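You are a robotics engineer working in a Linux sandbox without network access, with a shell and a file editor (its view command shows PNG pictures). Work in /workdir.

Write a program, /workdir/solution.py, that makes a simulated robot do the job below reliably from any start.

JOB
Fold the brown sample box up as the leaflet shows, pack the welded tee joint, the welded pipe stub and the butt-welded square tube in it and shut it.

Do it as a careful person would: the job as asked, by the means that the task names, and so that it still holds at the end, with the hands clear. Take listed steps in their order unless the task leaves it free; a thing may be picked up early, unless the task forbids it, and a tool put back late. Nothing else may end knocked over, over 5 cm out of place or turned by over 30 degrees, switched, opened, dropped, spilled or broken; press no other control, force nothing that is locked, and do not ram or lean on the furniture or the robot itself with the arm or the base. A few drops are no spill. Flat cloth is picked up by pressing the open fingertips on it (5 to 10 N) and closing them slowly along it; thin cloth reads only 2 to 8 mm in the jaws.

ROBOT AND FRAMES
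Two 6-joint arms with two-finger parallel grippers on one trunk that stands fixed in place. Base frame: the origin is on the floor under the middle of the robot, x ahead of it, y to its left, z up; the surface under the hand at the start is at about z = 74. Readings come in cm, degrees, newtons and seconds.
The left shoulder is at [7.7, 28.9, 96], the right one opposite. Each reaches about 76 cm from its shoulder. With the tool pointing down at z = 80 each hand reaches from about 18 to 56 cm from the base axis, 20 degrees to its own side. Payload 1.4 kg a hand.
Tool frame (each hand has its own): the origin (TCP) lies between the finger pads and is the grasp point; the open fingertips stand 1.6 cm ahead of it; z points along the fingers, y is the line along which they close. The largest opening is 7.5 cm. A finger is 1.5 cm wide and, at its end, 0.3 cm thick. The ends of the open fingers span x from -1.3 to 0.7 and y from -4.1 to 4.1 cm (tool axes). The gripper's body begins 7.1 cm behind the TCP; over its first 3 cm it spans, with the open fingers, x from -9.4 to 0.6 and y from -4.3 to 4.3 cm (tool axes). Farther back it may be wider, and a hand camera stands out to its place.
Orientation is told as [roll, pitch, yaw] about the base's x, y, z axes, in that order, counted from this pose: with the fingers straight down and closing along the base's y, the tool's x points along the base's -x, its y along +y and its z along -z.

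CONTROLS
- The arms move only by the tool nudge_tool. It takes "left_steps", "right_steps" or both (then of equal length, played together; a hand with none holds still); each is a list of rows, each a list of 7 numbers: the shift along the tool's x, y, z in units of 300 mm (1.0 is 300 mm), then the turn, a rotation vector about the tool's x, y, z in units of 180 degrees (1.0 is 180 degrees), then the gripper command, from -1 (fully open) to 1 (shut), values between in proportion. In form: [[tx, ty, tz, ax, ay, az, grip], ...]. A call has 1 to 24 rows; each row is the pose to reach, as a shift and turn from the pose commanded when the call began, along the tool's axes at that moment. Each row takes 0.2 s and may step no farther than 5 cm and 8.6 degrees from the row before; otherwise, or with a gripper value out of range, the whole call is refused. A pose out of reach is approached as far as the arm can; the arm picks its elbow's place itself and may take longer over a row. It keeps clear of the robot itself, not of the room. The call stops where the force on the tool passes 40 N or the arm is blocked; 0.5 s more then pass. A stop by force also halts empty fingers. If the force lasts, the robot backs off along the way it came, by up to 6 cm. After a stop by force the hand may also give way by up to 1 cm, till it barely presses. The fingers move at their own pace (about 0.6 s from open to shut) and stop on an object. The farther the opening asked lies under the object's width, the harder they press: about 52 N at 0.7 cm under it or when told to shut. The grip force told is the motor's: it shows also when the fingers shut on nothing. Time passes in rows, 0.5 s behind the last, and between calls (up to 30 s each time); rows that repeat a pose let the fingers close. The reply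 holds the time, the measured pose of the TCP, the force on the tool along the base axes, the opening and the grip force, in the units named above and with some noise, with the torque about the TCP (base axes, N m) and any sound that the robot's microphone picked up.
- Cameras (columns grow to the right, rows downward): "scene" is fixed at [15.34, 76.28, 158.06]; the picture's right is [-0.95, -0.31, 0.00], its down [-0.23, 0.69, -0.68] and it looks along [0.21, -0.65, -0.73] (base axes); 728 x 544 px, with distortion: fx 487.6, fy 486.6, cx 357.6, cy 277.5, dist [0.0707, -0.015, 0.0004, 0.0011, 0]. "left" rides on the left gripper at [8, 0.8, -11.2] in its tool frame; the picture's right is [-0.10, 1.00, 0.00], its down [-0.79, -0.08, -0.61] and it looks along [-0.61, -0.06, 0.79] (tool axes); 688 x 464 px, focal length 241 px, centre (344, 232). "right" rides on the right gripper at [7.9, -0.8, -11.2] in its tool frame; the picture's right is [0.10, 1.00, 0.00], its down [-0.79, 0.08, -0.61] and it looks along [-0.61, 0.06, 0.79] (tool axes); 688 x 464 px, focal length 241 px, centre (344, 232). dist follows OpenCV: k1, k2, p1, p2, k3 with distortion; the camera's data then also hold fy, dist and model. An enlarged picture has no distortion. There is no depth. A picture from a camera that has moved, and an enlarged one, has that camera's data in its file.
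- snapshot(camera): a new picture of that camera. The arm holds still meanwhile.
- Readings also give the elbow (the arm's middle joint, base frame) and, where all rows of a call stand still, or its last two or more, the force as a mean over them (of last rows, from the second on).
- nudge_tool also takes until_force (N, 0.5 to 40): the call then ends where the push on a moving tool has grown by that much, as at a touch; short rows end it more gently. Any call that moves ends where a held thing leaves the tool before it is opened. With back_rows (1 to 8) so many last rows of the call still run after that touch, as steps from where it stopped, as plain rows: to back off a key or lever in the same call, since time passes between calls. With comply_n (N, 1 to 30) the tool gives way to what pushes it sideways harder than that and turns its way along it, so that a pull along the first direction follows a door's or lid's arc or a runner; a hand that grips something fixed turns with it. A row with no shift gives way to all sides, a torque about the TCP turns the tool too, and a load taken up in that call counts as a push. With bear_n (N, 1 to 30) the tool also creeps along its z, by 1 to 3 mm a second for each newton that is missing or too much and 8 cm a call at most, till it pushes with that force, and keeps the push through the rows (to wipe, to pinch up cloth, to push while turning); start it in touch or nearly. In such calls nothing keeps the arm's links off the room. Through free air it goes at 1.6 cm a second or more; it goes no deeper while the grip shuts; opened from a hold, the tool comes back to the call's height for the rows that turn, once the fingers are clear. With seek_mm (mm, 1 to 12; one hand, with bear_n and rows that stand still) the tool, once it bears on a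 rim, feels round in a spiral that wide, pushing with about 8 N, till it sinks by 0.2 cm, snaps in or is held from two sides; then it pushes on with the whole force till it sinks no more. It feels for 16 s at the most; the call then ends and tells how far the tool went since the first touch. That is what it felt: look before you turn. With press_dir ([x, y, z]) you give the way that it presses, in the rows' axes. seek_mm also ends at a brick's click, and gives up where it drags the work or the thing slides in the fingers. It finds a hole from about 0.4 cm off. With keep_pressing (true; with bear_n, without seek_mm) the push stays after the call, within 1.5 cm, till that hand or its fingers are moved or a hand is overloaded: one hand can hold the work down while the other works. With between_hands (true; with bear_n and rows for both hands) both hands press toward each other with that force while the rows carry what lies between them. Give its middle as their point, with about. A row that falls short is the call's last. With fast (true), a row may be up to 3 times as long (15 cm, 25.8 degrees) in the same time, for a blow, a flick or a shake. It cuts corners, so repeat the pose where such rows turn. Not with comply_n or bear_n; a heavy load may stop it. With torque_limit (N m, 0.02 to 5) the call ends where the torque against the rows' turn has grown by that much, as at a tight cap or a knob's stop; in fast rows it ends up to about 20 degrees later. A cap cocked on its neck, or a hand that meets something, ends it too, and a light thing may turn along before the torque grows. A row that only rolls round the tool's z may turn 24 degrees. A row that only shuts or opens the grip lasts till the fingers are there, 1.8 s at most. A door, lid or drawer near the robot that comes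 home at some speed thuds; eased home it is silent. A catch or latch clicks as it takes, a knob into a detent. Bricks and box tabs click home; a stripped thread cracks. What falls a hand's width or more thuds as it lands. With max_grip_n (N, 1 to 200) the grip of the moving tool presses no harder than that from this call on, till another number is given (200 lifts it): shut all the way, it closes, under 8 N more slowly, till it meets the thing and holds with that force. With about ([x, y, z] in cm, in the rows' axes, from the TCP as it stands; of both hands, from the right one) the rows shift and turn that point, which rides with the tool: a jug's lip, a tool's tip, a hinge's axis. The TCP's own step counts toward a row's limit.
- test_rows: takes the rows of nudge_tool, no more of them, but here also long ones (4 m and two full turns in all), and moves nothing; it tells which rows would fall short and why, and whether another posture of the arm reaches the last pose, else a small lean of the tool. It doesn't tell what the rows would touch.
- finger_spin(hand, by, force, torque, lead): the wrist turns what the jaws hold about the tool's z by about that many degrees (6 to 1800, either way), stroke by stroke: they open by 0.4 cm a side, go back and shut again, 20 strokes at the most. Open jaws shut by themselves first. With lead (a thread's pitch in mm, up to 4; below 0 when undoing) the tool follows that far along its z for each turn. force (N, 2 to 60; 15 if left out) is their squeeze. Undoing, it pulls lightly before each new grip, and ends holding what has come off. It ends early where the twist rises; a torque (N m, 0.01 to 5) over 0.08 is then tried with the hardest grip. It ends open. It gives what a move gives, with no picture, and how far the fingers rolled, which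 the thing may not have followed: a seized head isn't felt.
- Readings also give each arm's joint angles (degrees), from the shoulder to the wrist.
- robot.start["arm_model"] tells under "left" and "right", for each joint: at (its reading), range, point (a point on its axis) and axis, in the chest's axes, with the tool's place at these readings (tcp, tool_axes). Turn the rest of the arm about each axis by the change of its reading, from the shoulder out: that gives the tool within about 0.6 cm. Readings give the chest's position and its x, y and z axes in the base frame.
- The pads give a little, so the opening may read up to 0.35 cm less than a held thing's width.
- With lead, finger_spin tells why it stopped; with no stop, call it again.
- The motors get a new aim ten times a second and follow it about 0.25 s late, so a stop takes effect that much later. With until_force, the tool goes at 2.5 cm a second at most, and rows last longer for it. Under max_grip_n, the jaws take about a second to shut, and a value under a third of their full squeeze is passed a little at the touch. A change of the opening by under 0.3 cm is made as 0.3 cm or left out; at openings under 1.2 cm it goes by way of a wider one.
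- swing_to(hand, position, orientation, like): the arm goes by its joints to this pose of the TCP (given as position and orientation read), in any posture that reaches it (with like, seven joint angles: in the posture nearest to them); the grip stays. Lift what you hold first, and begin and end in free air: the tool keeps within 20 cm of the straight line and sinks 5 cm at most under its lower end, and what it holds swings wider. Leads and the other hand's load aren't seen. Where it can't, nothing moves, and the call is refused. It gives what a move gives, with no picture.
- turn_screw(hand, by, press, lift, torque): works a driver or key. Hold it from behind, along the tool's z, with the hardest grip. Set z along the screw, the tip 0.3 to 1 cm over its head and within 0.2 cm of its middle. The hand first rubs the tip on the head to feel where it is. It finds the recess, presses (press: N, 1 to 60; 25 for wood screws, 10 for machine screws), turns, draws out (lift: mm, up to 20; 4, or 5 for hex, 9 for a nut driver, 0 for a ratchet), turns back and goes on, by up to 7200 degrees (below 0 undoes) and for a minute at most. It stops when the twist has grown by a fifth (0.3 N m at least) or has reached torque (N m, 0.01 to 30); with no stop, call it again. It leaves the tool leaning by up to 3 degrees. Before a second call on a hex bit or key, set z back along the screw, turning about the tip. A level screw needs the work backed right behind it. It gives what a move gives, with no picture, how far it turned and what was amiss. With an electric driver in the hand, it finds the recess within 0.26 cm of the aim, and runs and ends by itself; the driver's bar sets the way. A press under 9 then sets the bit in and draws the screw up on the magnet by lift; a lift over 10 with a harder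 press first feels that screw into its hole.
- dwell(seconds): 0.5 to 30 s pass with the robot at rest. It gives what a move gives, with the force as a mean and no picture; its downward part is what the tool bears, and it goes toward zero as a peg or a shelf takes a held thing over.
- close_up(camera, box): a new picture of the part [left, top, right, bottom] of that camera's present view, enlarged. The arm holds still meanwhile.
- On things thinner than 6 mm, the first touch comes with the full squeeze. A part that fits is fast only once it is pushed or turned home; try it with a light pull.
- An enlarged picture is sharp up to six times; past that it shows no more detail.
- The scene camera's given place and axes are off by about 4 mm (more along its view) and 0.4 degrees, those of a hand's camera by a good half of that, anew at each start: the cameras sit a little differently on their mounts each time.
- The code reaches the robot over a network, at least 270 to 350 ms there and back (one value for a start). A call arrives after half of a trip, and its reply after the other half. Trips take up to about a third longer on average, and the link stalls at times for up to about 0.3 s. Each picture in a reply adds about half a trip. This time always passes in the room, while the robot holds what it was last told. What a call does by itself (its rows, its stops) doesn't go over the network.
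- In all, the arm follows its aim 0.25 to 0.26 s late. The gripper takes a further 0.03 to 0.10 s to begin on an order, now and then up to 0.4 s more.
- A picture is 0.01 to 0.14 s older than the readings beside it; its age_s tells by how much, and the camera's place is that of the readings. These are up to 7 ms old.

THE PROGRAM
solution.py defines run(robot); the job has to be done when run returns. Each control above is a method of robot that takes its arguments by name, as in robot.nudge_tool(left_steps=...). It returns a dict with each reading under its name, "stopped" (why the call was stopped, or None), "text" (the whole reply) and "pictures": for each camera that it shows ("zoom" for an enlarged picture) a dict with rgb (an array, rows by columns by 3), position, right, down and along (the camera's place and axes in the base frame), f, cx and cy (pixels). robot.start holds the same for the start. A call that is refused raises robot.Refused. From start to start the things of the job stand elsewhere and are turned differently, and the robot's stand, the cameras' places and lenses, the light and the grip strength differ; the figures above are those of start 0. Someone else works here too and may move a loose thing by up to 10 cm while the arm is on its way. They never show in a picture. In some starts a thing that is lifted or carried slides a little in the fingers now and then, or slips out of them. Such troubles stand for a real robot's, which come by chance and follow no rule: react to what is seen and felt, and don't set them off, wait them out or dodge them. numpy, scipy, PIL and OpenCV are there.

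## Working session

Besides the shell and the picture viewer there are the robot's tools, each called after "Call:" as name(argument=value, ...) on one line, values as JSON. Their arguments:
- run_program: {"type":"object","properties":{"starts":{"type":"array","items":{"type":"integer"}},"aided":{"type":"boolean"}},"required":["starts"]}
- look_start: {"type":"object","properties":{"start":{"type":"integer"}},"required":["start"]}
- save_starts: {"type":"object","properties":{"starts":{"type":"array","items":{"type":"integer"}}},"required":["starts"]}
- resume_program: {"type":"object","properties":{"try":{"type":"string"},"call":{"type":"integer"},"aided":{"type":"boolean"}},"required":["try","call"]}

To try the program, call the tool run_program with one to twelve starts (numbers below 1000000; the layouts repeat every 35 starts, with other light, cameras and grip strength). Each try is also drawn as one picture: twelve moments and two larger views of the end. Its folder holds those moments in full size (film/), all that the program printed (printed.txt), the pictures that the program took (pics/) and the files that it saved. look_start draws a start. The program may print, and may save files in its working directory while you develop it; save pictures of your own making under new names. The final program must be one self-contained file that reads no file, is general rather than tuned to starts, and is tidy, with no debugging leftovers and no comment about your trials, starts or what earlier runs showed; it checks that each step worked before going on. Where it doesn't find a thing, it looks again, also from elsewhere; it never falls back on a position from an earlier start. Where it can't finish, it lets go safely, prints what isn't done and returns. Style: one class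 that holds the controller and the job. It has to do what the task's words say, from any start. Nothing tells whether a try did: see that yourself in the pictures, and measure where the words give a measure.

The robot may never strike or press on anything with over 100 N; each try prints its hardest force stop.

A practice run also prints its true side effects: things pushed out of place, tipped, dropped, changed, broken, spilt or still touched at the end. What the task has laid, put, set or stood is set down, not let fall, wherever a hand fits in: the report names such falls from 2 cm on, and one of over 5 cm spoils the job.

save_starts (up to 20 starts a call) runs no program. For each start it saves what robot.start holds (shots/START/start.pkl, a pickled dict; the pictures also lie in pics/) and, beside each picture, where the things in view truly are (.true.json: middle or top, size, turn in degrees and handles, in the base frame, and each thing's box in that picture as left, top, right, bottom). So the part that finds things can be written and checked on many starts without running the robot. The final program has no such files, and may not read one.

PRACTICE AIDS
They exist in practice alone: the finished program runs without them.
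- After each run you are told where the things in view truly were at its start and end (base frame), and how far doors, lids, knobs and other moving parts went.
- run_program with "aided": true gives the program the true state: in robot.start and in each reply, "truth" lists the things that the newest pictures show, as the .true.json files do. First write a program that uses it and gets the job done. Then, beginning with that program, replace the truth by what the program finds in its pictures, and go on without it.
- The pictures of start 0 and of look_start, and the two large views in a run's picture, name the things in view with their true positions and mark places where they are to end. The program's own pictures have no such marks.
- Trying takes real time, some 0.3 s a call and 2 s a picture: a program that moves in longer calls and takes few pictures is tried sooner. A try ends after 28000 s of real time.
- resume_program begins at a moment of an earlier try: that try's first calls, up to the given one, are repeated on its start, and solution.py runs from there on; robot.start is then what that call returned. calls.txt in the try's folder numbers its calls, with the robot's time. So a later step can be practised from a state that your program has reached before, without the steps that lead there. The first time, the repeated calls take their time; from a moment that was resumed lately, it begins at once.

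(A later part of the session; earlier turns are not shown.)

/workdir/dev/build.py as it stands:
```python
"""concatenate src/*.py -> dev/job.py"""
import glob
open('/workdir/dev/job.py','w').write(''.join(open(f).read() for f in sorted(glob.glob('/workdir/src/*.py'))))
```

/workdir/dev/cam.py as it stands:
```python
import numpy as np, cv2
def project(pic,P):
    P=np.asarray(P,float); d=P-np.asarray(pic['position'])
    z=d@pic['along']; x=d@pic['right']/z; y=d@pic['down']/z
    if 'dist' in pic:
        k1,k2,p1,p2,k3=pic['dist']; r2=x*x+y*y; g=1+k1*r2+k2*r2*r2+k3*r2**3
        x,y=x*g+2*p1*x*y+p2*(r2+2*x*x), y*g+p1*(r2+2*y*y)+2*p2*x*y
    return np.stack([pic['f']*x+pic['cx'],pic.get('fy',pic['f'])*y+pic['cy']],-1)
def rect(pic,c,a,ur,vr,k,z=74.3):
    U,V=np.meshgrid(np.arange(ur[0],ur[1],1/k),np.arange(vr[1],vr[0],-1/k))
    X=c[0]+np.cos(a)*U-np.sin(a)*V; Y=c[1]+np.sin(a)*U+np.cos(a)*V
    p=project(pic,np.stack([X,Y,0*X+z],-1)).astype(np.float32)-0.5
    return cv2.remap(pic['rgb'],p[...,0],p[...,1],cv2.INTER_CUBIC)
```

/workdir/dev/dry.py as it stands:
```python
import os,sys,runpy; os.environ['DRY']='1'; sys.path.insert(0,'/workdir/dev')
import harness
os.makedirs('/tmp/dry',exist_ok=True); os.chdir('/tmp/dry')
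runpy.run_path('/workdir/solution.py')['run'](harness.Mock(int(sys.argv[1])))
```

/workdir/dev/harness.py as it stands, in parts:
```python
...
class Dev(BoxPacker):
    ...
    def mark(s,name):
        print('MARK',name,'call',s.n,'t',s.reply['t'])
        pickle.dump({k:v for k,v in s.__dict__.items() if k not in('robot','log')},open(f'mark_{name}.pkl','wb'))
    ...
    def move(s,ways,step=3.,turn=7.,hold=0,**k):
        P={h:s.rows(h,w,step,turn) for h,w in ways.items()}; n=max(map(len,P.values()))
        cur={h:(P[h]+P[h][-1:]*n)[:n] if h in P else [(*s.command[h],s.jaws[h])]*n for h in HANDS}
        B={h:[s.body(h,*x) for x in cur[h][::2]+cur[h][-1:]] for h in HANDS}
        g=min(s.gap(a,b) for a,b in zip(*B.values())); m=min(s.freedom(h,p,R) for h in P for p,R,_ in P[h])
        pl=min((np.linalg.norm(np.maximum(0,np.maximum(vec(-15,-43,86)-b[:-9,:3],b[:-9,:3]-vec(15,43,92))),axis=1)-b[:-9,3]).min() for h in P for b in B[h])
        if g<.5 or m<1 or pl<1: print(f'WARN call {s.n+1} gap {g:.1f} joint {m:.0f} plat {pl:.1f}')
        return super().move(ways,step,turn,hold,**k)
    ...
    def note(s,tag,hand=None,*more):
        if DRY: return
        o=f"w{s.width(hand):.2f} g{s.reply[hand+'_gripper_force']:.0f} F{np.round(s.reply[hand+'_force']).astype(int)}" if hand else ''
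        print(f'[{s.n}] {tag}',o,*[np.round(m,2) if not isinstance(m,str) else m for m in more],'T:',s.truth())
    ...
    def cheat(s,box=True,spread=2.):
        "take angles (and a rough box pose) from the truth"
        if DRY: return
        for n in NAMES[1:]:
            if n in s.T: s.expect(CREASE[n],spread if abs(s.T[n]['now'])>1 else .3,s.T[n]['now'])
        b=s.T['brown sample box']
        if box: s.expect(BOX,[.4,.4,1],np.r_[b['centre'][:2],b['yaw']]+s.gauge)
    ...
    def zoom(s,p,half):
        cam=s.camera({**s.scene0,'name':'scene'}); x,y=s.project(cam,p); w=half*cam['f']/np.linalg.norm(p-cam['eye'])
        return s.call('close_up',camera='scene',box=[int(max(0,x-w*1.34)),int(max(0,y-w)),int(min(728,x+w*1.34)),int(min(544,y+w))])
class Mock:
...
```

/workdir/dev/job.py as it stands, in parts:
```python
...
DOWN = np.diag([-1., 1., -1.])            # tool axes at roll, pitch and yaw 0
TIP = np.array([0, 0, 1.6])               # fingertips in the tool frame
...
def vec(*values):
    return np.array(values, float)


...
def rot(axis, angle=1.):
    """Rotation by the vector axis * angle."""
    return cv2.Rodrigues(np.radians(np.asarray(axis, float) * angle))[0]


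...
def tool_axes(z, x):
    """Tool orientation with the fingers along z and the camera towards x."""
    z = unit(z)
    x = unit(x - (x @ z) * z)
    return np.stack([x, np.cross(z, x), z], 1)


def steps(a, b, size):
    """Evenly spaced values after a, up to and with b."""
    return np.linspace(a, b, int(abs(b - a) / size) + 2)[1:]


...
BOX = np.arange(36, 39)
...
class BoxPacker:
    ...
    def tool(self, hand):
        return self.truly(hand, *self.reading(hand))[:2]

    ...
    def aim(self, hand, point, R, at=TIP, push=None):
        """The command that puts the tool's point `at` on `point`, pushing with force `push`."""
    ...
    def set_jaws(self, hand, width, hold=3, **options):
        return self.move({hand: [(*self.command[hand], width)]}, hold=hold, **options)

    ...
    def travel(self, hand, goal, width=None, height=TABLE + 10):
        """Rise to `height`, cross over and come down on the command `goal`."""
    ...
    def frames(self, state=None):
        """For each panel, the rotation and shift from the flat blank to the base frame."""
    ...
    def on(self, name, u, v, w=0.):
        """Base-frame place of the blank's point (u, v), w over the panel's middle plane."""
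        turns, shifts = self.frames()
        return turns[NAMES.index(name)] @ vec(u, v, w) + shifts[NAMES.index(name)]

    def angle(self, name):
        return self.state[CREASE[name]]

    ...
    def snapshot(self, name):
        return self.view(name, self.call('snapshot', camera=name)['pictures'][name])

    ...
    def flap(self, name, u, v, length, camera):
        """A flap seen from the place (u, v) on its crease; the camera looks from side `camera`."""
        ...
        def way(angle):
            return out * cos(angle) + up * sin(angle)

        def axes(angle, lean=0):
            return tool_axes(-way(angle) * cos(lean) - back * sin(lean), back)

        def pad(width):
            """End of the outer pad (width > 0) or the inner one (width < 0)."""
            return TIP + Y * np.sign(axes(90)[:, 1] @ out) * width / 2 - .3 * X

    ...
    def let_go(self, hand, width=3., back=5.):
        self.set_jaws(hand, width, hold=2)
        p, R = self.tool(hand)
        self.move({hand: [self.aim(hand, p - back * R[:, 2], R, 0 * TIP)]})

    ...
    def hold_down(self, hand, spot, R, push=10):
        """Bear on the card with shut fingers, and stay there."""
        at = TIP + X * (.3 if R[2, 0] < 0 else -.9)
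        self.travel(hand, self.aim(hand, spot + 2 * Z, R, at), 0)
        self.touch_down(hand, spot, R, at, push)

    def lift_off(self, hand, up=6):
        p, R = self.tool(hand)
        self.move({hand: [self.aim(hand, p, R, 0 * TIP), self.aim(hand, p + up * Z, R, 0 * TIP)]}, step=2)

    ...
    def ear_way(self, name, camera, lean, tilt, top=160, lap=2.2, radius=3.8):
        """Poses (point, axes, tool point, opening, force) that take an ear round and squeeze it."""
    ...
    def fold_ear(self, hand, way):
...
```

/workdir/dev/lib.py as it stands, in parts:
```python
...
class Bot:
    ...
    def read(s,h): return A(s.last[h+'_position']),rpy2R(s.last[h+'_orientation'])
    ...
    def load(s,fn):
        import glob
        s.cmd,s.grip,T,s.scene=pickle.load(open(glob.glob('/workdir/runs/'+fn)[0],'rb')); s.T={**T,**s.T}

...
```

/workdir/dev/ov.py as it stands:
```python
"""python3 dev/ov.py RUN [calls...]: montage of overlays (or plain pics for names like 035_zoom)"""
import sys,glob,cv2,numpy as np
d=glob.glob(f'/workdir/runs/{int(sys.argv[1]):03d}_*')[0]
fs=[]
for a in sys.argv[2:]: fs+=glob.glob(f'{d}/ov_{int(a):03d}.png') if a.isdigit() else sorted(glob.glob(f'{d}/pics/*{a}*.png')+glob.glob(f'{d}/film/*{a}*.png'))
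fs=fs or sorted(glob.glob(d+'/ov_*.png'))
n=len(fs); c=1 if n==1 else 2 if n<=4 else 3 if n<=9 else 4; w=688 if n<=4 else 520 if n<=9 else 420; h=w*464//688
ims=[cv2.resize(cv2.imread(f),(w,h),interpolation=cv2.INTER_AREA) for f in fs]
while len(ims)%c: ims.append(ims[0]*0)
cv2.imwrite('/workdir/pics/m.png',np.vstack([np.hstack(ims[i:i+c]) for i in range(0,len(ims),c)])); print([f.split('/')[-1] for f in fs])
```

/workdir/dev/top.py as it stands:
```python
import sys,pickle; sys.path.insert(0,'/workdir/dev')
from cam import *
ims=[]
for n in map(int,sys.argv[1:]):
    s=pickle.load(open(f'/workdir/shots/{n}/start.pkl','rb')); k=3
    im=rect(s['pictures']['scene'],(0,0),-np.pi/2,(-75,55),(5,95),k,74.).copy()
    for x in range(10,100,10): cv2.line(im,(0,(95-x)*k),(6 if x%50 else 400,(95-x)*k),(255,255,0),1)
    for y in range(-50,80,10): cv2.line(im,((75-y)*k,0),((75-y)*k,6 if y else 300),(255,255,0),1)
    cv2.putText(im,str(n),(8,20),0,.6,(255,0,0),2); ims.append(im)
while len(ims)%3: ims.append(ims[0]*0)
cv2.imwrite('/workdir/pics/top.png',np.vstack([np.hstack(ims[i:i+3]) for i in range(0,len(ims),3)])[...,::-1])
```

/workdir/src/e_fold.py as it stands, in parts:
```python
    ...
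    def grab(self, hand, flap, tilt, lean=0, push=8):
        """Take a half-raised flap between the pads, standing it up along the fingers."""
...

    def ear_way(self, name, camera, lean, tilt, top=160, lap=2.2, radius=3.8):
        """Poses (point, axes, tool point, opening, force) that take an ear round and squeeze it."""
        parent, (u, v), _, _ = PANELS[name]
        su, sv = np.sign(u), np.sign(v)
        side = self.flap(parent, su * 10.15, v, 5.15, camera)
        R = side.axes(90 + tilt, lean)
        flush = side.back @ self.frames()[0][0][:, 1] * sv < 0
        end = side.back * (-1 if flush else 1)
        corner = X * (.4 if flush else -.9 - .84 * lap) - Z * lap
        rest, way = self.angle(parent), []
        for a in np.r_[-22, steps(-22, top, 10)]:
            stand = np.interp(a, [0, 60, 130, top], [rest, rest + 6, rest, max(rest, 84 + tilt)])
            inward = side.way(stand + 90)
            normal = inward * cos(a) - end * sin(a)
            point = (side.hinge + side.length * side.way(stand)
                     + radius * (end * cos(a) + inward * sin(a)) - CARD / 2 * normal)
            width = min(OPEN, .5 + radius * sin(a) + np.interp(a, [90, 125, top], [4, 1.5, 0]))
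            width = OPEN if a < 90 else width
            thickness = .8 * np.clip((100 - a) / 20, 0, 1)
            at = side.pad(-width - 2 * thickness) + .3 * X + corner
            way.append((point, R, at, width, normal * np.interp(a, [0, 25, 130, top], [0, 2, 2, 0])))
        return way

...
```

```bash
cd /workdir; cat > solution.py <<'E'
import sys; sys.path.insert(0,'/workdir/dev')
from harness import *
def slide(b,h,goal):
    "carry the held blank to pose goal"
    x,y,yaw=b.state[BOX]; p,R=b.tool(h); o=vec(x,y,0); W=[]
    for t in np.linspace(0,1,12)[1:]:
        Q=rot(Z,(goal[2]-yaw)*t); W.append(b.aim(h,o+(vec(*goal[:2],0)-o)*t+Q@(p-o),Q@R,0*TIP))
    b.move({h:W},hold=1); b.state[BOX]=goal
def pinch(b,h,f,angle,lap=2.,lean=0):
    R=f.axes(angle,lean); p=f.hinge+(f.length-lap)*f.way(angle)
    b.travel(h,b.aim(h,p-(lap+1.5)*R[:,2],R,f.pad(0)),4.)
    b.move({h:[b.aim(h,p,R,f.pad(0))]},step=1.5,hold=1); b.set_jaws(h,0); b.note('pinched',h)
def run(robot):
    b=Dev(robot,('032_start27','r2')); b.scene0={k:v for k,v in Mock(27).start['pictures']['scene'].items() if k!='rgb'}; h='left'
    pinch(b,h,b.flap('right side',10.15,2,5.3,-1),b.angle('right side')+12); slide(b,h,(41,10,0)); b.let_go(h); b.cheat(); b.note('slid'); b.mark('slid')
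    Q=b.frames()[0][0]
    b.hold_down('right',b.on('front wall',0,-11.5,.15),tool_axes(Q@vec(.2,.45,-1),-Q@X),14); b.note('held','right')
    for e,c,lean,tilt in (('right back ear',1,0,15),('left back ear',1,0,10)):
        b.fold_ear(h,b.ear_way(e,c,lean,tilt)); b.note('done '+e); b.cheat()
    b.lift_off('right'); b.mark('back')
    b.travel('left',(vec(26,42,100),rot(Z,-30)@DOWN)); b.travel('right',(vec(28,-22,100),DOWN)); b.zoom(b.on('base',0,0),20)
E
python3 dev/dry.py 27; tail -5 runs/032_start27/calls.txt
```

```text
32 84.3 s nudge_tool
33 89.0 s nudge_tool
34 93.7 s nudge_tool
35 95.4 s nudge_tool
36 96.7 s nudge_toolTraceback (most recent call last):
  File "/workdir/dev/dry.py", line 4, in <module>
    runpy.run_path('/workdir/solution.py')['run'](harness.Mock(int(sys.argv[1])))
    ~~~~~~~~~~~~~~~~~~~~~~~~~~~~~~~~~~~~~~~~~~~~~^^^^^^^^^^^^^^^^^^^^^^^^^^^^^^^^
  File "/workdir/solution.py", line 15, in run
    pinch(b,h,b.flap('right side',10.15,2,5.3,-1),b.angle('right side')+12); slide(b,h,(41,10,0)); b.let_go(h); b.cheat(); b.note('slid'); b.mark('slid')
                                                                                                   ~~~~~~~~^^^
  File "/workdir/dev/job.py", line 759, in let_go
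    self.move({hand: [self.aim(hand, p - back * R[:, 2], R, 0 * TIP)]})
                      ~~~~~~~~^^^^^^^^^^^^^^^^^^^^^^^^^^^^^^^^^^^^^^
  File "/workdir/dev/job.py", line 205, in aim
    raise Trouble(f'the {hand} hand cannot reach {point.round()}')
job.Trouble: the left hand cannot reach [51. 12. 84.]
```

```bash
cd /workdir; sed -i "s/pinch(b,h,b.flap('right side',10.15,2,5.3,-1),b.angle('right side')+12)/pinch(b,h,b.flap('left side',-10.15,-2,5.3,1),88)/" solution.py; python3 dev/dry.py 27
```

```text
MARK slid call 42 t 96.7
MARK back call 60 t 96.7
```

Call:
resume_program(try="032_start27", call=36, aided=true)

```text
start 27: the program crashed; ended at 147 s after 17 calls; force stops 0; side effects: sample box front is still touched; picture: runs/033_start27/film.png
truly, at the start (base frame, cm): brown sample box middle [42.6, 14.8, 74.1], turned 8.0 degrees; welded tee joint middle [27.0, -19.1, 75.3], turned 24.0 degrees; brown sample box inside top [42.5, 15.0, 74.3], turned 8.0 degrees; welded pipe stub middle [38.2, -19.8, 75.3], turned 172.0 degrees; butt-welded square tube middle [48.7, -13.4, 75.2], turned 116.0 degrees; brown sample box inner wall middle [44.8, -2.3, 74.1], turned to -0.0 degrees (shut 90.0, open 0.0); brown sample box left front ear middle [31.4, 2.0, 74.1], turned to -0.0 degrees (shut 90.0, open 0.0); brown sample box wall top middle [44.4, 0.7, 74.1], turned to -0.0 degrees (shut 90.0, open 0.0); brown sample box left side middle [29.9, 13.2, 74.1], turned to 0.0 degrees (shut 90.0, open 0.0); brown sample box front wall middle [44.1, 3.6, 74.1], turned to -0.0 degrees (shut 90.0, open 0.0); brown sample box left back ear middle [28.4, 24.3, 74.1], turned to 0.0 degrees (shut 90.0, open 0.0); brown sample box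 back wall middle [41.1, 26.1, 74.1], turned to -0.0 degrees (shut 90.0, open 0.0); brown sample box right front ear middle [56.7, 5.4, 74.1], turned to -0.0 degrees (shut 90.0, open 0.0); brown sample box left lid wing middle [27.9, 35.6, 74.1], turned to 0.0 degrees (shut 90.0, open 0.0); brown sample box right side middle [55.3, 16.5, 74.1], turned to 0.0 degrees (shut 90.0, open 0.0); brown sample box lid middle [39.6, 36.8, 74.1], turned to 0.0 degrees (shut 90.0, open 0.0)
truly, at the end (base frame, cm): brown sample box middle [38.5, 12.2, 74.2], turned 14.0 degrees; welded tee joint middle [27.0, -19.1, 75.3], turned 24.0 degrees; brown sample box inside top [38.5, 12.4, 74.3], turned 14.0 degrees; butt-welded square tube middle [48.7, -13.4, 75.2], turned 116.0 degrees; brown sample box front wall middle [41.2, 1.2, 74.1], turned to 0.0 degrees (shut 90.0, open 0.0); brown sample box wall top middle [41.9, -1.7, 74.1], turned to 0.2 degrees (shut 90.0, open 0.0); brown sample box inner wall middle [42.6, -4.5, 74.2], turned to -0.0 degrees (shut 90.0, open 0.0); brown sample box left back ear middle [24.5, 20.4, 76.3], turned to 0.1 degrees (shut 90.0, open 0.0); brown sample box right front ear middle [52.4, 4.0, 76.4], turned to -1.2 degrees (shut 90.0, open 0.0); brown sample box left front ear middle [29.7, -1.5, 76.3], turned to -0.0 degrees (shut 90.0, open 0.0); brown sample box left side middle [27.1, 9.5, 76.3], turned to 52.8 degrees (shut 90.0, open 0.0); brown sample box left lid wing middle [21.8, 31.3, 74.2], turned to 0.5 degrees (shut 90.0, open 0.0); brown sample box right side middle [49.7, 14.9, 76.5], turned to 59.9 degrees (shut 90.0, open 0.0); brown sample box back wall middle [35.9, 23.2, 74.2], turned to -0.1 degrees (shut 90.0, open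 0.0); brown sample box lid middle [33.4, 33.7, 74.2], turned to 0.1 degrees (shut 90.0, open 0.0); brown sample box right back ear middle [45.2, 22.7, 77.9], turned to 83.5 degrees (shut 90.0, open 0.0)
truly, parts that move: brown sample box inner wall turns from 90 (shut) to 0 (open) degrees: -0 at the start, -0 to -0 on the way, -0 at the end; brown sample box left front ear turns from 90 (shut) to 0 (open) degrees: -0 at the start, -0 to -0 on the way, -0 at the end; brown sample box wall top turns from 90 (shut) to 0 (open) degrees: -0 at the start, -0 to 0.2 on the way, 0.2 at the end; brown sample box left side turns from 90 (shut) to 0 (open) degrees: 0 at the start, 0 to 119.3 on the way, 52.8 at the end; brown sample box front wall turns from 90 (shut) to 0 (open) degrees: -0 at the start, -0 to 0.3 on the way, 0 at the end; brown sample box left back ear turns from 90 (shut) to 0 (open) degrees: 0 at the start, 0 to 0.1 on the way, 0.1 at the end; brown sample box back wall turns from 90 (shut) to 0 (open) degrees: -0 at the start, -0.2 to 0.5 on the way, -0.1 at the end; brown sample box right front ear turns from 90 (shut) to 0 (open) degrees: -0 at the start, -8.5 to 0.2 on the way, -1.2 at the end
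[39] pinched w0.00 g40 F[1 1 0] T: LS=53 RS=76 |38.5,12.2,14
[42] slid  T: LS=53 RS=76 |38.5,12.2,14
MARK slid call 42 t 109.7
[45] held w0.00 g40 F[-2  0 14] T: LS=53 RS=76 |38.5,12.2,14
[49] ear w7.49 g0 F[ 1  2 -1] T: LS=53 RS=93 RBE=35 |38.5,12.2,14
[50] ear w7.50 g0 F[1 1 0] T: LS=53 RS=80 RBE=117 |38.5,12.2,14
[51] ear w1.84 g1 F[2 2 2] T: LS=53 RS=60 RBE=158 |38.5,12.2,14
[52] done right back ear  T: LS=53 RS=60 RBE=84 |38.5,12.2,14
WARN call 53 gap 13.5 joint 9 plat -1.5
NOTE 53 left hand out of reach, approached as far as the arm can: row 20 (row 20: the arm would meet the robot's body; short by 0.9 cm and 7.0 degrees)
Traceback (most recent call last):
  File "solution.py", line 19, in run
    b.fold_ear(h,b.ear_way(e,c,lean,tilt)); b.note('done '+e); b.cheat()
    ~~~~~~~~~~^^^^^^^^^^^^^^^^^^^^^^^^^^^^
  File "/workdir/dev/job.py", line 801, in fold_ear
    self.travel(hand, self.aim(hand, point + 4 * Z, R, at), width)
    ~~~~~~~~~~~^^^^^^^^^^^^^^^^^^^^^^^^^^^^^^^^^^^^^^^^^^^^^^^^^^^
  File "/workdir/dev/job.py", line 309, in travel
    raise Trouble(f'the {hand} arm was stopped on its way')
job.Trouble: the left arm was stopped on its way
```

View /workdir/runs/033_start27/film.png

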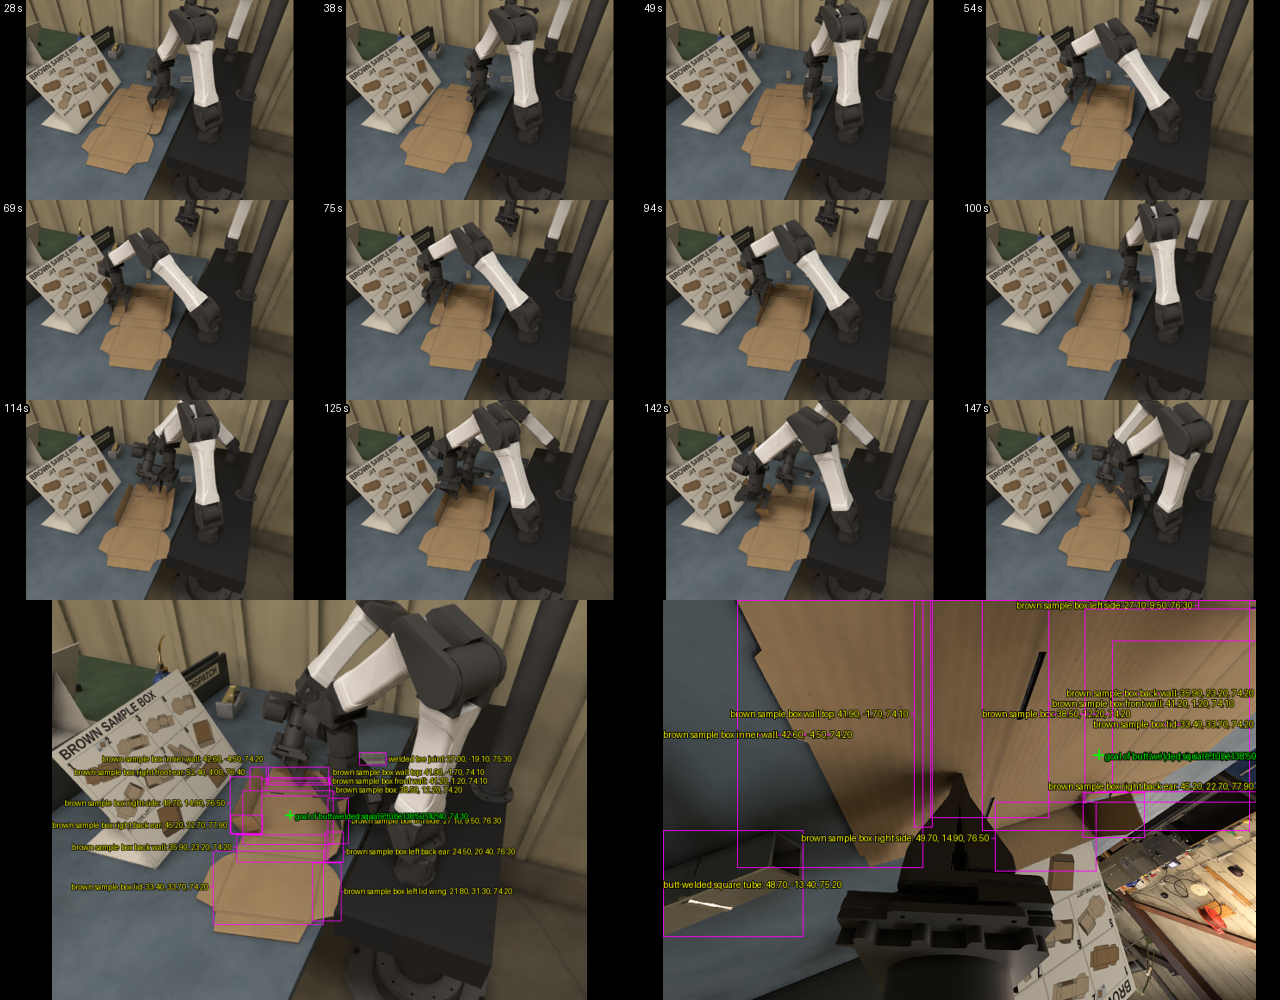

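```bash
cd /workdir; python3 - <<'E'
s=open('src/e_fold.py').read()
i=s.index('    def ear_way'); 
s=s[:i]+'''    def ear_way(self, name, camera, lean, tilt, top=162, lap=2., radius=3.8):
        """Poses (point, axes, tool point, opening, force) that take an ear round and squeeze it."""
        parent, (u, v), _, _ = PANELS[name]
        su, sv = np.sign(u), np.sign(v)
        side = self.flap(parent, su * 10.15, v, 5.15, camera)
        R = side.axes(90 + tilt, lean)
        flush = side.back @ self.frames()[0][0][:, 1] * sv < 0
        end = side.back * (-1 if flush else 1)
        rest, way = self.angle(parent), []
        for a in np.r_[-22, steps(-22, top, 10)]:
            stand = np.interp(a, [0, 60, 120, top], [rest, 84, 84, 84 + tilt])
            inward = side.way(stand + 90)
            normal = inward * cos(a) - end * sin(a)
            point = (side.hinge + side.length * side.way(stand)
                     + radius * (end * cos(a) + inward * sin(a)) - CARD / 2 * normal)
            width = .5 + radius * sin(max(a, 90)) + np.interp(a, [80, 125, top], [2.2, .6, 0])
            depth = lap + max(0, width * sin(tilt + 90 - stand))
            corner = X * (.4 if flush else -.9 - .84 * depth) - Z * depth
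            thickness = (.3 + .25 * depth) * np.clip((100 - a) / 20, 0, 1)
            at = side.pad(-width - 2 * thickness) + .3 * X + corner
            way.append((point, R, at, width, normal * np.interp(a, [0, 25, 130, top], [0, 1.5, 1.5, 0])))
        return way

    def fold_ear(self, hand, way):
        poses = [(*self.aim(hand, point, R, at, push), width) for point, R, at, width, push in way]
        point, R, at, width, _ = way[0]
        self.travel(hand, self.aim(hand, point + 5 * Z, R, at), width)
        self.move({hand: poses[:1]}, step=1.5)
        for part in np.array_split(np.arange(1, len(poses)), 4):
            self.move({hand: [poses[i] for i in part]}, hold=1)
            self.note('ear', hand)
        back = [(*self.aim(hand, point, R, at), width) for point, R, at, width, _ in way[-2:-9:-1]]
        self.move({hand: back + [(back[-1][0] + 6 * Z, back[-1][1])]})

'''
open('src/e_fold.py','w').write(s)
s=open('solution.py').read()
s=s[:s.index('def pinch')]+'''def run(robot):
    b=Dev(robot,('032_start27','r2')); b.scene0={k:v for k,v in Mock(27).start['pictures']['scene'].items() if k!='rgb'}; h='left'
    f=b.flap('left side',-10.15,-2,5.3,1); b.travel(h,b.aim(h,f.hinge+f.out*2+9*Z,f.axes(86)),4); b.grab(h,f,4,0,0)
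    slide(b,h,(42,10,0)); b.let_go(h); b.cheat(); b.note('slid'); b.mark('slid')
    Q=b.frames()[0][0]
    b.hold_down('right',b.on('front wall',0,-11.5,.15),tool_axes(Q@vec(.2,.45,-1),-Q@X),14); b.note('held','right')
    for e,c,lean,tilt in (('right back ear',1,0,15),('left back ear',1,0,8)):
        b.fold_ear(h,b.ear_way(e,c,lean,tilt)); b.note('done '+e); b.cheat()
    b.lift_off('right'); b.travel('right',(vec(30,-22,96),DOWN));  b.mark('back')
    b.hold_down('left',b.on('lid',0,17,.15),tool_axes(Q@vec(.1,-.2,-1),-Q@X),14); b.note('held','left'); h='right'
    for e,c,lean,tilt in (('left front ear',-1,0,5),('right front ear',1,0,25)):
        b.fold_ear(h,b.ear_way(e,c,lean,tilt)); b.note('done '+e); b.cheat()
    b.travel('right',(vec(30,-22,96),DOWN)); b.mark('ears'); b.snapshot('right')
'''
open('solution.py','w').write(s)
E
python3 dev/dry.py 27
```

```text
MARK slid call 43 t 96.7
MARK back call 64 t 96.7Traceback (most recent call last):
  File "/workdir/dev/dry.py", line 4, in <module>
    runpy.run_path('/workdir/solution.py')['run'](harness.Mock(int(sys.argv[1])))
    ~~~~~~~~~~~~~~~~~~~~~~~~~~~~~~~~~~~~~~~~~~~~~^^^^^^^^^^^^^^^^^^^^^^^^^^^^^^^^
  File "/workdir/solution.py", line 20, in run
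    b.fold_ear(h,b.ear_way(e,c,lean,tilt)); b.note('done '+e); b.cheat()
    ~~~~~~~~~~^^^^^^^^^^^^^^^^^^^^^^^^^^^^
  File "/workdir/dev/job.py", line 799, in fold_ear
    poses = [(*self.aim(hand, point, R, at, push), width) for point, R, at, width, push in way]
               ~~~~~~~~^^^^^^^^^^^^^^^^^^^^^^^^^^
  File "/workdir/dev/job.py", line 205, in aim
    raise Trouble(f'the {hand} hand cannot reach {point.round()}')
job.Trouble: the right hand cannot reach [55. -2. 79.]
```

```bash
cd /workdir; sed -i "s/('right front ear',1,0,25)/('right front ear',1,18,25)/; s/slide(b,h,(42,10,0))/slide(b,h,(41.5,9,-3))/" solution.py; python3 dev/dry.py 27
```

```text
MARK slid call 43 t 96.7
MARK back call 64 t 96.7
MARK ears call 83 t 96.7
```

Call:
resume_program(try="032_start27", call=36, aided=true)

```text
start 27: the program crashed; ended at 133 s after 12 calls; force stops 1, the hardest at 40 N; side effects: sample box leaflet is still touched; picture: runs/034_start27/film.png
truly, at the start (base frame, cm): brown sample box middle [42.6, 14.8, 74.1], turned 8.0 degrees; welded tee joint middle [27.0, -19.1, 75.3], turned 24.0 degrees; brown sample box inside top [42.5, 15.0, 74.3], turned 8.0 degrees; welded pipe stub middle [38.2, -19.8, 75.3], turned 172.0 degrees; butt-welded square tube middle [48.7, -13.4, 75.2], turned 116.0 degrees; brown sample box inner wall middle [44.8, -2.3, 74.1], turned to -0.0 degrees (shut 90.0, open 0.0); brown sample box left front ear middle [31.4, 2.0, 74.1], turned to -0.0 degrees (shut 90.0, open 0.0); brown sample box wall top middle [44.4, 0.7, 74.1], turned to -0.0 degrees (shut 90.0, open 0.0); brown sample box left side middle [29.9, 13.2, 74.1], turned to 0.0 degrees (shut 90.0, open 0.0); brown sample box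 front wall middle [44.1, 3.6, 74.1], turned to -0.0 degrees (shut 90.0, open 0.0); brown sample box left back ear middle [28.4, 24.3, 74.1], turned to 0.0 degrees (shut 90.0, open 0.0); brown sample box back wall middle [41.1, 26.1, 74.1], turned to -0.0 degrees (shut 90.0, open 0.0); brown sample box right front ear middle [56.7, 5.4, 74.1], turned to -0.0 degrees (shut 90.0, open 0.0); brown sample box left lid wing middle [27.9, 35.6, 74.1], turned to 0.0 degrees (shut 90.0, open 0.0); brown sample box right side middle [55.3, 16.5, 74.1], turned to 0.0 degrees (shut 90.0, open 0.0); brown sample box lid middle [39.6, 36.8, 74.1], turned to 0.0 degrees (shut 90.0, open 0.0)
truly, at the end (base frame, cm): brown sample box middle [42.3, 8.9, 74.2], turned -2.0 degrees; welded tee joint middle [27.0, -19.1, 75.3], turned 24.0 degrees; brown sample box inside top [42.3, 9.1, 74.3], turned -2.0 degrees; butt-welded square tube middle [48.6, -15.4, 75.2], turned 124.0 degrees; brown sample box front wall middle [42.0, -2.4, 74.1], turned to 0.0 degrees (shut 90.0, open 0.0); brown sample box wall top middle [41.9, -5.4, 74.2], turned to 0.2 degrees (shut 90.0, open 0.0); brown sample box inner wall middle [41.8, -8.4, 74.2], turned to -0.0 degrees (shut 90.0, open 0.0); sample box leaflet middle [69.3, 18.9, 87.3], turned -86.0 degrees; brown sample box right back ear middle [53.4, 19.8, 76.7], turned to -1.2 degrees (shut 90.0, open 0.0); brown sample box right front ear middle [52.8, -2.7, 76.7], turned to -1.2 degrees (shut 90.0, open 0.0); brown sample box left front ear middle [30.6, -2.1, 76.5], turned to -0.0 degrees (shut 90.0, open 0.0); brown sample box right side middle [53.1, 8.6, 76.7], turned to 76.0 degrees (shut 90.0, open 0.0); brown sample box right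 lid wing middle [54.6, 31.0, 74.2], turned to 0.4 degrees (shut 90.0, open 0.0); brown sample box left side middle [30.8, 9.2, 76.5], turned to 61.4 degrees (shut 90.0, open 0.0); brown sample box back wall middle [42.6, 20.2, 74.2], turned to -0.0 degrees (shut 90.0, open 0.0); brown sample box lid middle [42.9, 31.0, 74.1], turned to 0.0 degrees (shut 90.0, open 0.0)
truly, parts that move: brown sample box inner wall turns from 90 (shut) to 0 (open) degrees: -0 at the start, -0 to -0 on the way, -0 at the end; brown sample box left front ear turns from 90 (shut) to 0 (open) degrees: -0 at the start, -0 to -0 on the way, -0 at the end; brown sample box wall top turns from 90 (shut) to 0 (open) degrees: -0 at the start, -0 to 0.2 on the way, 0.2 at the end; brown sample box left side turns from 90 (shut) to 0 (open) degrees: 0 at the start, 0 to 83.7 on the way, 61.4 at the end; brown sample box front wall turns from 90 (shut) to 0 (open) degrees: -0 at the start, -0 to 0.3 on the way, 0 at the end; brown sample box left back ear turns from 90 (shut) to 0 (open) degrees: 0 at the start, 0 to 0.1 on the way, 0.1 at the end; brown sample box back wall turns from 90 (shut) to 0 (open) degrees: -0 at the start, -0.4 to -0 on the way, -0 at the end; brown sample box right front ear turns from 90 (shut) to 0 (open) degrees: -0 at the start, -1.2 to -0 on the way, -1.2 at the end
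[39] landed w3.10 g0 F[0 0 1] [-0.74 -0.22  0.01] T: LS=61 RS=76 |38.5,12.2,14
[40] grabbed w0.25 g27 F[-1  0  0] 2.6 T: LS=84 RS=76 |38.5,12.1,14 tilt 1 z74.4
[43] slid  T: LS=61 RS=76 |42.3,8.8,-2
MARK slid call 43 t 113.2
[46] held w0.00 g36 F[-1  0 14] T: LS=61 RS=76 |42.3,8.8,-2
STOPPED 48 stopped in row 20 (left hand): the force on the tool passed its limit 
Traceback (most recent call last):
  File "solution.py", line 16, in run
    b.fold_ear(h,b.ear_way(e,c,lean,tilt)); b.note('done '+e); b.cheat()
    ~~~~~~~~~~^^^^^^^^^^^^^^^^^^^^^^^^^^^^
  File "/workdir/dev/job.py", line 801, in fold_ear
    self.travel(hand, self.aim(hand, point + 5 * Z, R, at), width)
    ~~~~~~~~~~~^^^^^^^^^^^^^^^^^^^^^^^^^^^^^^^^^^^^^^^^^^^^^^^^^^^
  File "/workdir/dev/job.py", line 309, in travel
    raise Trouble(f'the {hand} arm was stopped on its way')
job.Trouble: the left arm was stopped on its way
```

```bash
cd /workdir; ls runs/034_start27/film; python3 - <<'E'
import json
for n in (27,0,1,11,9):
  for c in ['scene','left','right']:
    for t in json.load(open(f'shots/{n}/pics/000_{c}.true.json'))['things']:
        if 'leaflet' in t['name']: print(n,c,t)
E
python3 dev/top.py 27 0 1 11 9 10 15 32 24
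```

```text
00_95s.png
01_101s.png
02_101s.png
03_107s.png
04_107s.png
05_113s.png
06_113s.png
07_120s.png
08_120s.png
09_128s.png
10_128s.png
11_133s.png
```

View /workdir/pics/top.png

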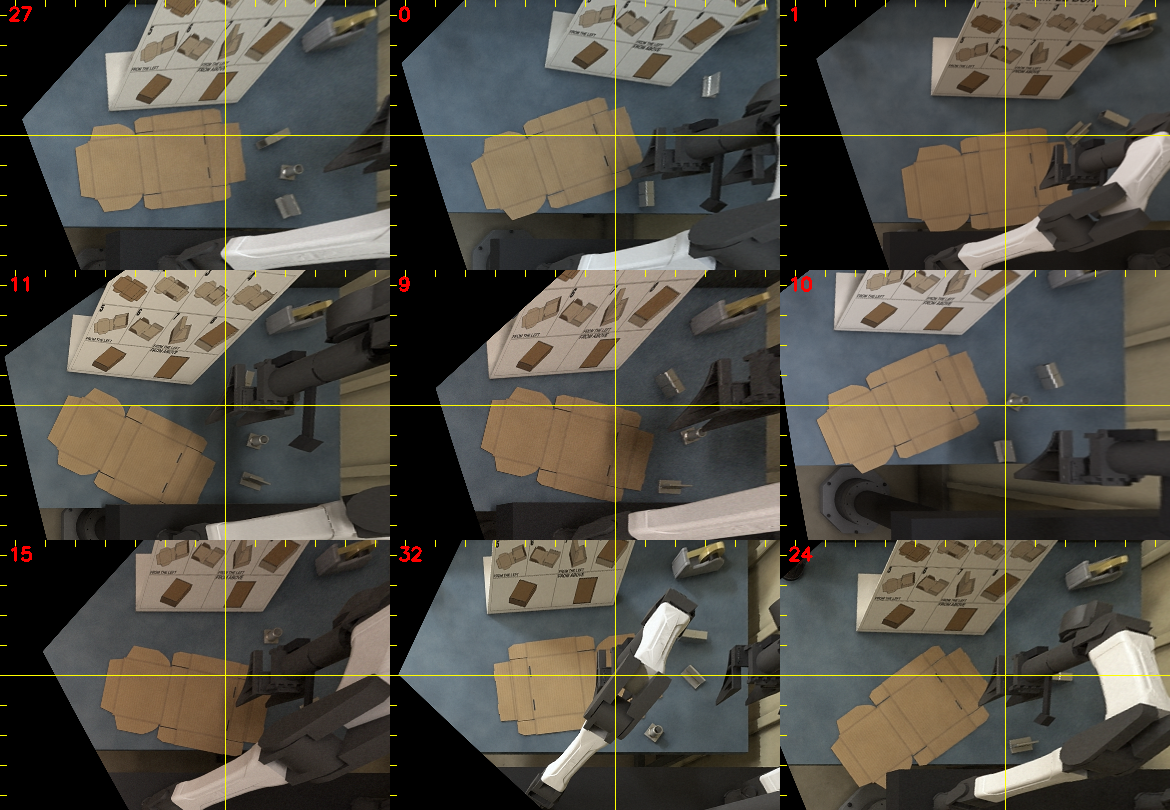

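```bash
cd /workdir; python3 dev/ov.py 34 11_133 10_128; cat runs/034_start27/calls.txt | tail -3
```

```text
['11_133s.png', '10_128s.png']
46 122.2 s nudge_tool
47 127.9 s nudge_tool
48 132.7 s nudge_tool
```

View /workdir/pics/m.png

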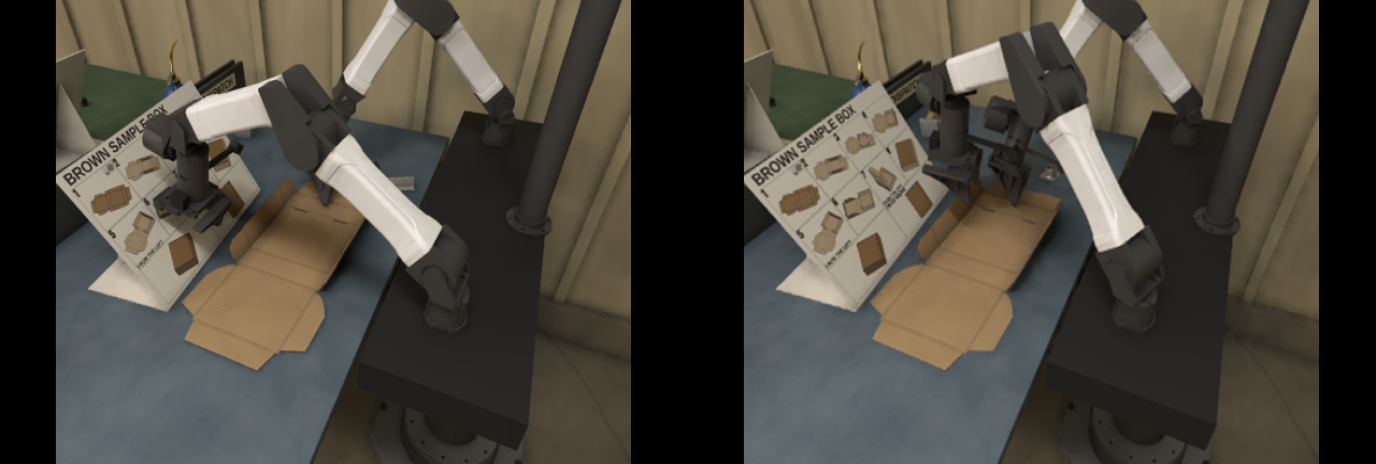

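```bash
cd /workdir; python3 - <<'E'
s=open('src/e_fold.py').read()
s=s.replace("width = .5 + radius * sin(max(a, 90)) + np.interp(a, [80, 125, top], [2.2, .6, 0])","width = .5 + radius * sin(max(a, 0)) + np.interp(a, [0, 45, 85, 125, top], [0, 2, 2, .6, 0])")
open('src/e_fold.py','w').write(s)
s=open('solution.py').read()
s=s.replace("('032_start27','r2')","('034_start27','slid')")
a=s.index("    f=b.flap('left side'"); e=s.index("    Q=b.frames")
s=s[:a]+s[e:]
open('solution.py','w').write(s)
E
python3 dev/dry.py 27
```

```text
MARK back call 64 t 113.2
MARK ears call 83 t 113.2
```

Call:
resume_program(try="034_start27", call=43, aided=true)

```text
start 27: the program ran to its end; ended at 220 s after 40 calls; force stops 0; side effects: sample box lid is still touched; picture: runs/035_start27/film.png
truly, at the start (base frame, cm): brown sample box middle [42.6, 14.8, 74.1], turned 8.0 degrees; welded tee joint middle [27.0, -19.1, 75.3], turned 24.0 degrees; brown sample box inside top [42.5, 15.0, 74.3], turned 8.0 degrees; welded pipe stub middle [38.2, -19.8, 75.3], turned 172.0 degrees; butt-welded square tube middle [48.7, -13.4, 75.2], turned 116.0 degrees; brown sample box inner wall middle [44.8, -2.3, 74.1], turned to -0.0 degrees (shut 90.0, open 0.0); brown sample box left front ear middle [31.4, 2.0, 74.1], turned to -0.0 degrees (shut 90.0, open 0.0); brown sample box wall top middle [44.4, 0.7, 74.1], turned to -0.0 degrees (shut 90.0, open 0.0); brown sample box left side middle [29.9, 13.2, 74.1], turned to 0.0 degrees (shut 90.0, open 0.0); brown sample box front wall middle [44.1, 3.6, 74.1], turned to -0.0 degrees (shut 90.0, open 0.0); brown sample box left back ear middle [28.4, 24.3, 74.1], turned to 0.0 degrees (shut 90.0,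 open 0.0); brown sample box back wall middle [41.1, 26.1, 74.1], turned to -0.0 degrees (shut 90.0, open 0.0); brown sample box right front ear middle [56.7, 5.4, 74.1], turned to -0.0 degrees (shut 90.0, open 0.0); brown sample box left lid wing middle [27.9, 35.6, 74.1], turned to 0.0 degrees (shut 90.0, open 0.0); brown sample box right side middle [55.3, 16.5, 74.1], turned to 0.0 degrees (shut 90.0, open 0.0); brown sample box lid middle [39.6, 36.8, 74.1], turned to 0.0 degrees (shut 90.0, open 0.0)
truly, at the end (base frame, cm): brown sample box middle [42.2, 8.9, 74.1], turned -1.0 degrees; welded tee joint middle [27.0, -19.1, 75.3], turned 24.0 degrees; brown sample box inside top [42.2, 9.1, 74.3], turned -1.0 degrees; welded pipe stub middle [38.2, -19.8, 75.3], turned 172.0 degrees; butt-welded square tube middle [48.6, -15.3, 75.2], turned 125.0 degrees; brown sample box lid middle [42.6, 31.1, 74.1], turned to 0.1 degrees (shut 90.0, open 0.0); brown sample box back wall middle [42.4, 20.3, 74.1], turned to -0.0 degrees (shut 90.0, open 0.0); brown sample box right back ear middle [53.1, 20.0, 76.7], turned to 1.2 degrees (shut 90.0, open 0.0); brown sample box right lid wing middle [54.4, 31.2, 74.2], turned to 0.3 degrees (shut 90.0, open 0.0); brown sample box left back ear middle [33.2, 18.1, 77.9], turned to 76.1 degrees (shut 90.0, open 0.0); brown sample box left lid wing middle [30.9, 31.6, 74.2], turned to 0.5 degrees (shut 90.0, open 0.0); brown sample box lid flap middle [42.8, 41.4, 74.2], turned to 0.0 degrees (shut 90.0, open 0.0); brown sample box right side middle [53.0, 8.7, 76.7], turned to 76.4 degrees (shut 90.0, open 0.0); brown sample box left side middle [30.6, 9.2, 76.4], turned to 57.6 degrees (shut 90.0, open 0.0); sample box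 leaflet middle [69.3, 19.0, 87.3], turned -86.0 degrees; brown sample box inner wall middle [41.9, -8.3, 74.2], turned to 0.1 degrees (shut 90.0, open 0.0)
truly, parts that move: brown sample box inner wall turns from 90 (shut) to 0 (open) degrees: -0 at the start, -0 to 0.1 on the way, 0.1 at the end; brown sample box left front ear turns from 90 (shut) to 0 (open) degrees: -0 at the start, -0 to 147.7 on the way, 77.4 at the end; brown sample box wall top turns from 90 (shut) to 0 (open) degrees: -0 at the start, -0 to 0.3 on the way, 0.3 at the end; brown sample box left side turns from 90 (shut) to 0 (open) degrees: 0 at the start, 0 to 90.3 on the way, 57.6 at the end; brown sample box front wall turns from 90 (shut) to 0 (open) degrees: -0 at the start, -0.1 to 0.5 on the way, 0 at the end; brown sample box left back ear turns from 90 (shut) to 0 (open) degrees: 0 at the start, 0 to 147 on the way, 76.1 at the end; brown sample box back wall turns from 90 (shut) to 0 (open) degrees: -0 at the start, -1.4 to 0.1 on the way, -0 at the end; brown sample box right front ear turns from 90 (shut) to 0 (open) degrees: -0 at the start, -1.2 to 5.6 on the way, 5.3 at the end
[46] held w0.00 g39 F[ 1 -1 14] T: LS=61 RS=76 |42.3,8.9,-1
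[50] ear w3.34 g0 F[0 1 1] T: LS=61 RS=83 RBE=8 |42.3,8.9,-1
[51] ear w6.25 g0 F[3 1 0] T: LS=61 RS=106 RBE=8 |42.3,8.9,-1
[52] ear w4.29 g0 F[2 1 1] T: LS=61 RS=111 |42.3,8.9,-1
[53] ear w1.67 g0 F[5 1 0] T: LS=61 RS=111 |42.3,8.9,-1
[54] done right back ear  T: LS=61 RS=78 |42.1,8.9,-1
[58] ear w3.36 g0 F[-3  0  4] T: LS=75 LBE=9 RS=76 |42.2,8.9,-1
[59] ear w6.23 g0 F[0 2 2] T: LS=90 LBE=57 RS=76 |42.2,8.9,-1
[60] ear w4.35 g0 F[-1  2  2] T: LS=87 LBE=114 RS=76 |42.2,8.9,-1
[61] ear w1.65 g1 F[-2  2  1] T: LS=79 LBE=147 RS=76 |42.2,8.9,-1
[62] done left back ear  T: LS=59 LBE=76 RS=76 |42.2,8.9,-1
MARK back call 64 t 172.1
[67] held w0.00 g40 F[ 2 -1 13] T: LS=59 LBE=76 RS=76 |42.2,8.9,-1
[70] ear w3.36 g0 F[-1  0  1] T: LS=80 LFE=11 LBE=76 RS=76 |42.2,8.9,-1
[71] ear w6.21 g0 F[-1 -3  2] T: LS=90 LFE=63 LBE=76 RS=76 |42.2,8.9,-1
[72] ear w4.29 g0 F[2 2 1] T: LS=81 LFE=122 LBE=76 RS=76 |42.2,8.9,-1
[73] ear w1.65 g0 F[-3 -3  2] T: LS=78 LFE=148 LBE=76 RS=76 |42.2,8.9,-1
[74] done left front ear  T: LS=58 LFE=77 LBE=76 RS=76 |42.2,8.9,-1
[77] ear w3.33 g0 F[-1 -2  3] T: LS=58 LFE=77 LBE=76 RS=76 |42.2,8.9,-1
[78] ear w6.16 g0 F[ 0 -5  5] T: LS=58 LFE=77 LBE=76 RS=72 |42.2,8.9,-1
[79] ear w4.28 g0 F[ 0 -4  4] T: LS=58 LFE=77 LBE=76 RS=77 RFE=6 |42.2,8.9,-1
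[80] ear w1.61 g0 F[ 7 -2  3] T: LS=58 LFE=77 LBE=76 RS=87 RFE=3 |42.2,8.9,-1
[81] done right front ear  T: LS=58 LFE=77 LBE=76 RS=95 RFE=5 |42.2,8.9,-1
MARK ears call 82 t 219.6
```

```bash
cd /workdir
python3 - <<'E'
s=open('src/e_fold.py').read()
s=s.replace("top=162, lap=2., radius=3.8):","top=165, lap=2.):")
s=s.replace("stand = np.interp(a, [0, 60, 120, top], [rest, 84, 84, 84 + tilt])","stand = np.interp(a, [0, 30, 70, 120, top], [rest, min(rest, 66), 66, 80, 84 + tilt])\n            radius = np.interp(a, [10, 80], [5.2, 3.8])")
s=s.replace("depth = lap + max(0, width * sin(tilt + 90 - stand))","depth = lap + np.interp(a, [0, 80, top], [1, max(0, 6 * sin(tilt + 5)), 0])")
open('src/e_fold.py','w').write(s)
s=open('solution.py').read()
s=s[:s.index('def run')]+'''def run(robot):
    b=Dev(robot,('035_start27','ears')); b.scene0={k:v for k,v in Mock(27).start['pictures']['scene'].items() if k!='rgb'}; h='right'
    b.lift_off('left'); b.travel('left',(vec(30,36,92),DOWN)); b.cheat()
    f=b.flap('left side',-10.15,-2,5.3,-1); b.travel(h,b.aim(h,f.hinge+f.out*2+9*Z,f.axes(84)),4); b.grab(h,f,6,0,0)
    slide(b,h,(38,8,-8)); b.let_go(h); b.cheat(); b.note('slid'); b.mark('slid'); h='left'
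    Q=b.frames()[0][0]
    b.hold_down('right',b.on('front wall',0,-11.5,.15),tool_axes(Q@vec(.2,.45,-1),-Q@X),14); b.note('held','right')
    b.fold_ear(h,b.ear_way('right back ear',-1,0,3)); b.note('done'); b.cheat()
    b.lift_off('right'); b.travel('right',(vec(30,-22,96),DOWN));  b.mark('back')
    b.hold_down('left',b.on('lid',0,17,.15),tool_axes(Q@vec(.1,-.2,-1),-Q@X),14); b.note('held','left'); h='right'
    b.fold_ear(h,b.ear_way('right front ear',1,5,10)); b.note('done'); b.cheat()
    b.travel('right',(vec(30,-22,96),DOWN)); b.mark('ears')
'''
open('solution.py','w').write(s)
E
python3 dev/dry.py 27
```

```text
MARK slid call 91 t 219.6
MARK back call 104 t 219.6
MARK ears call 115 t 219.6
```

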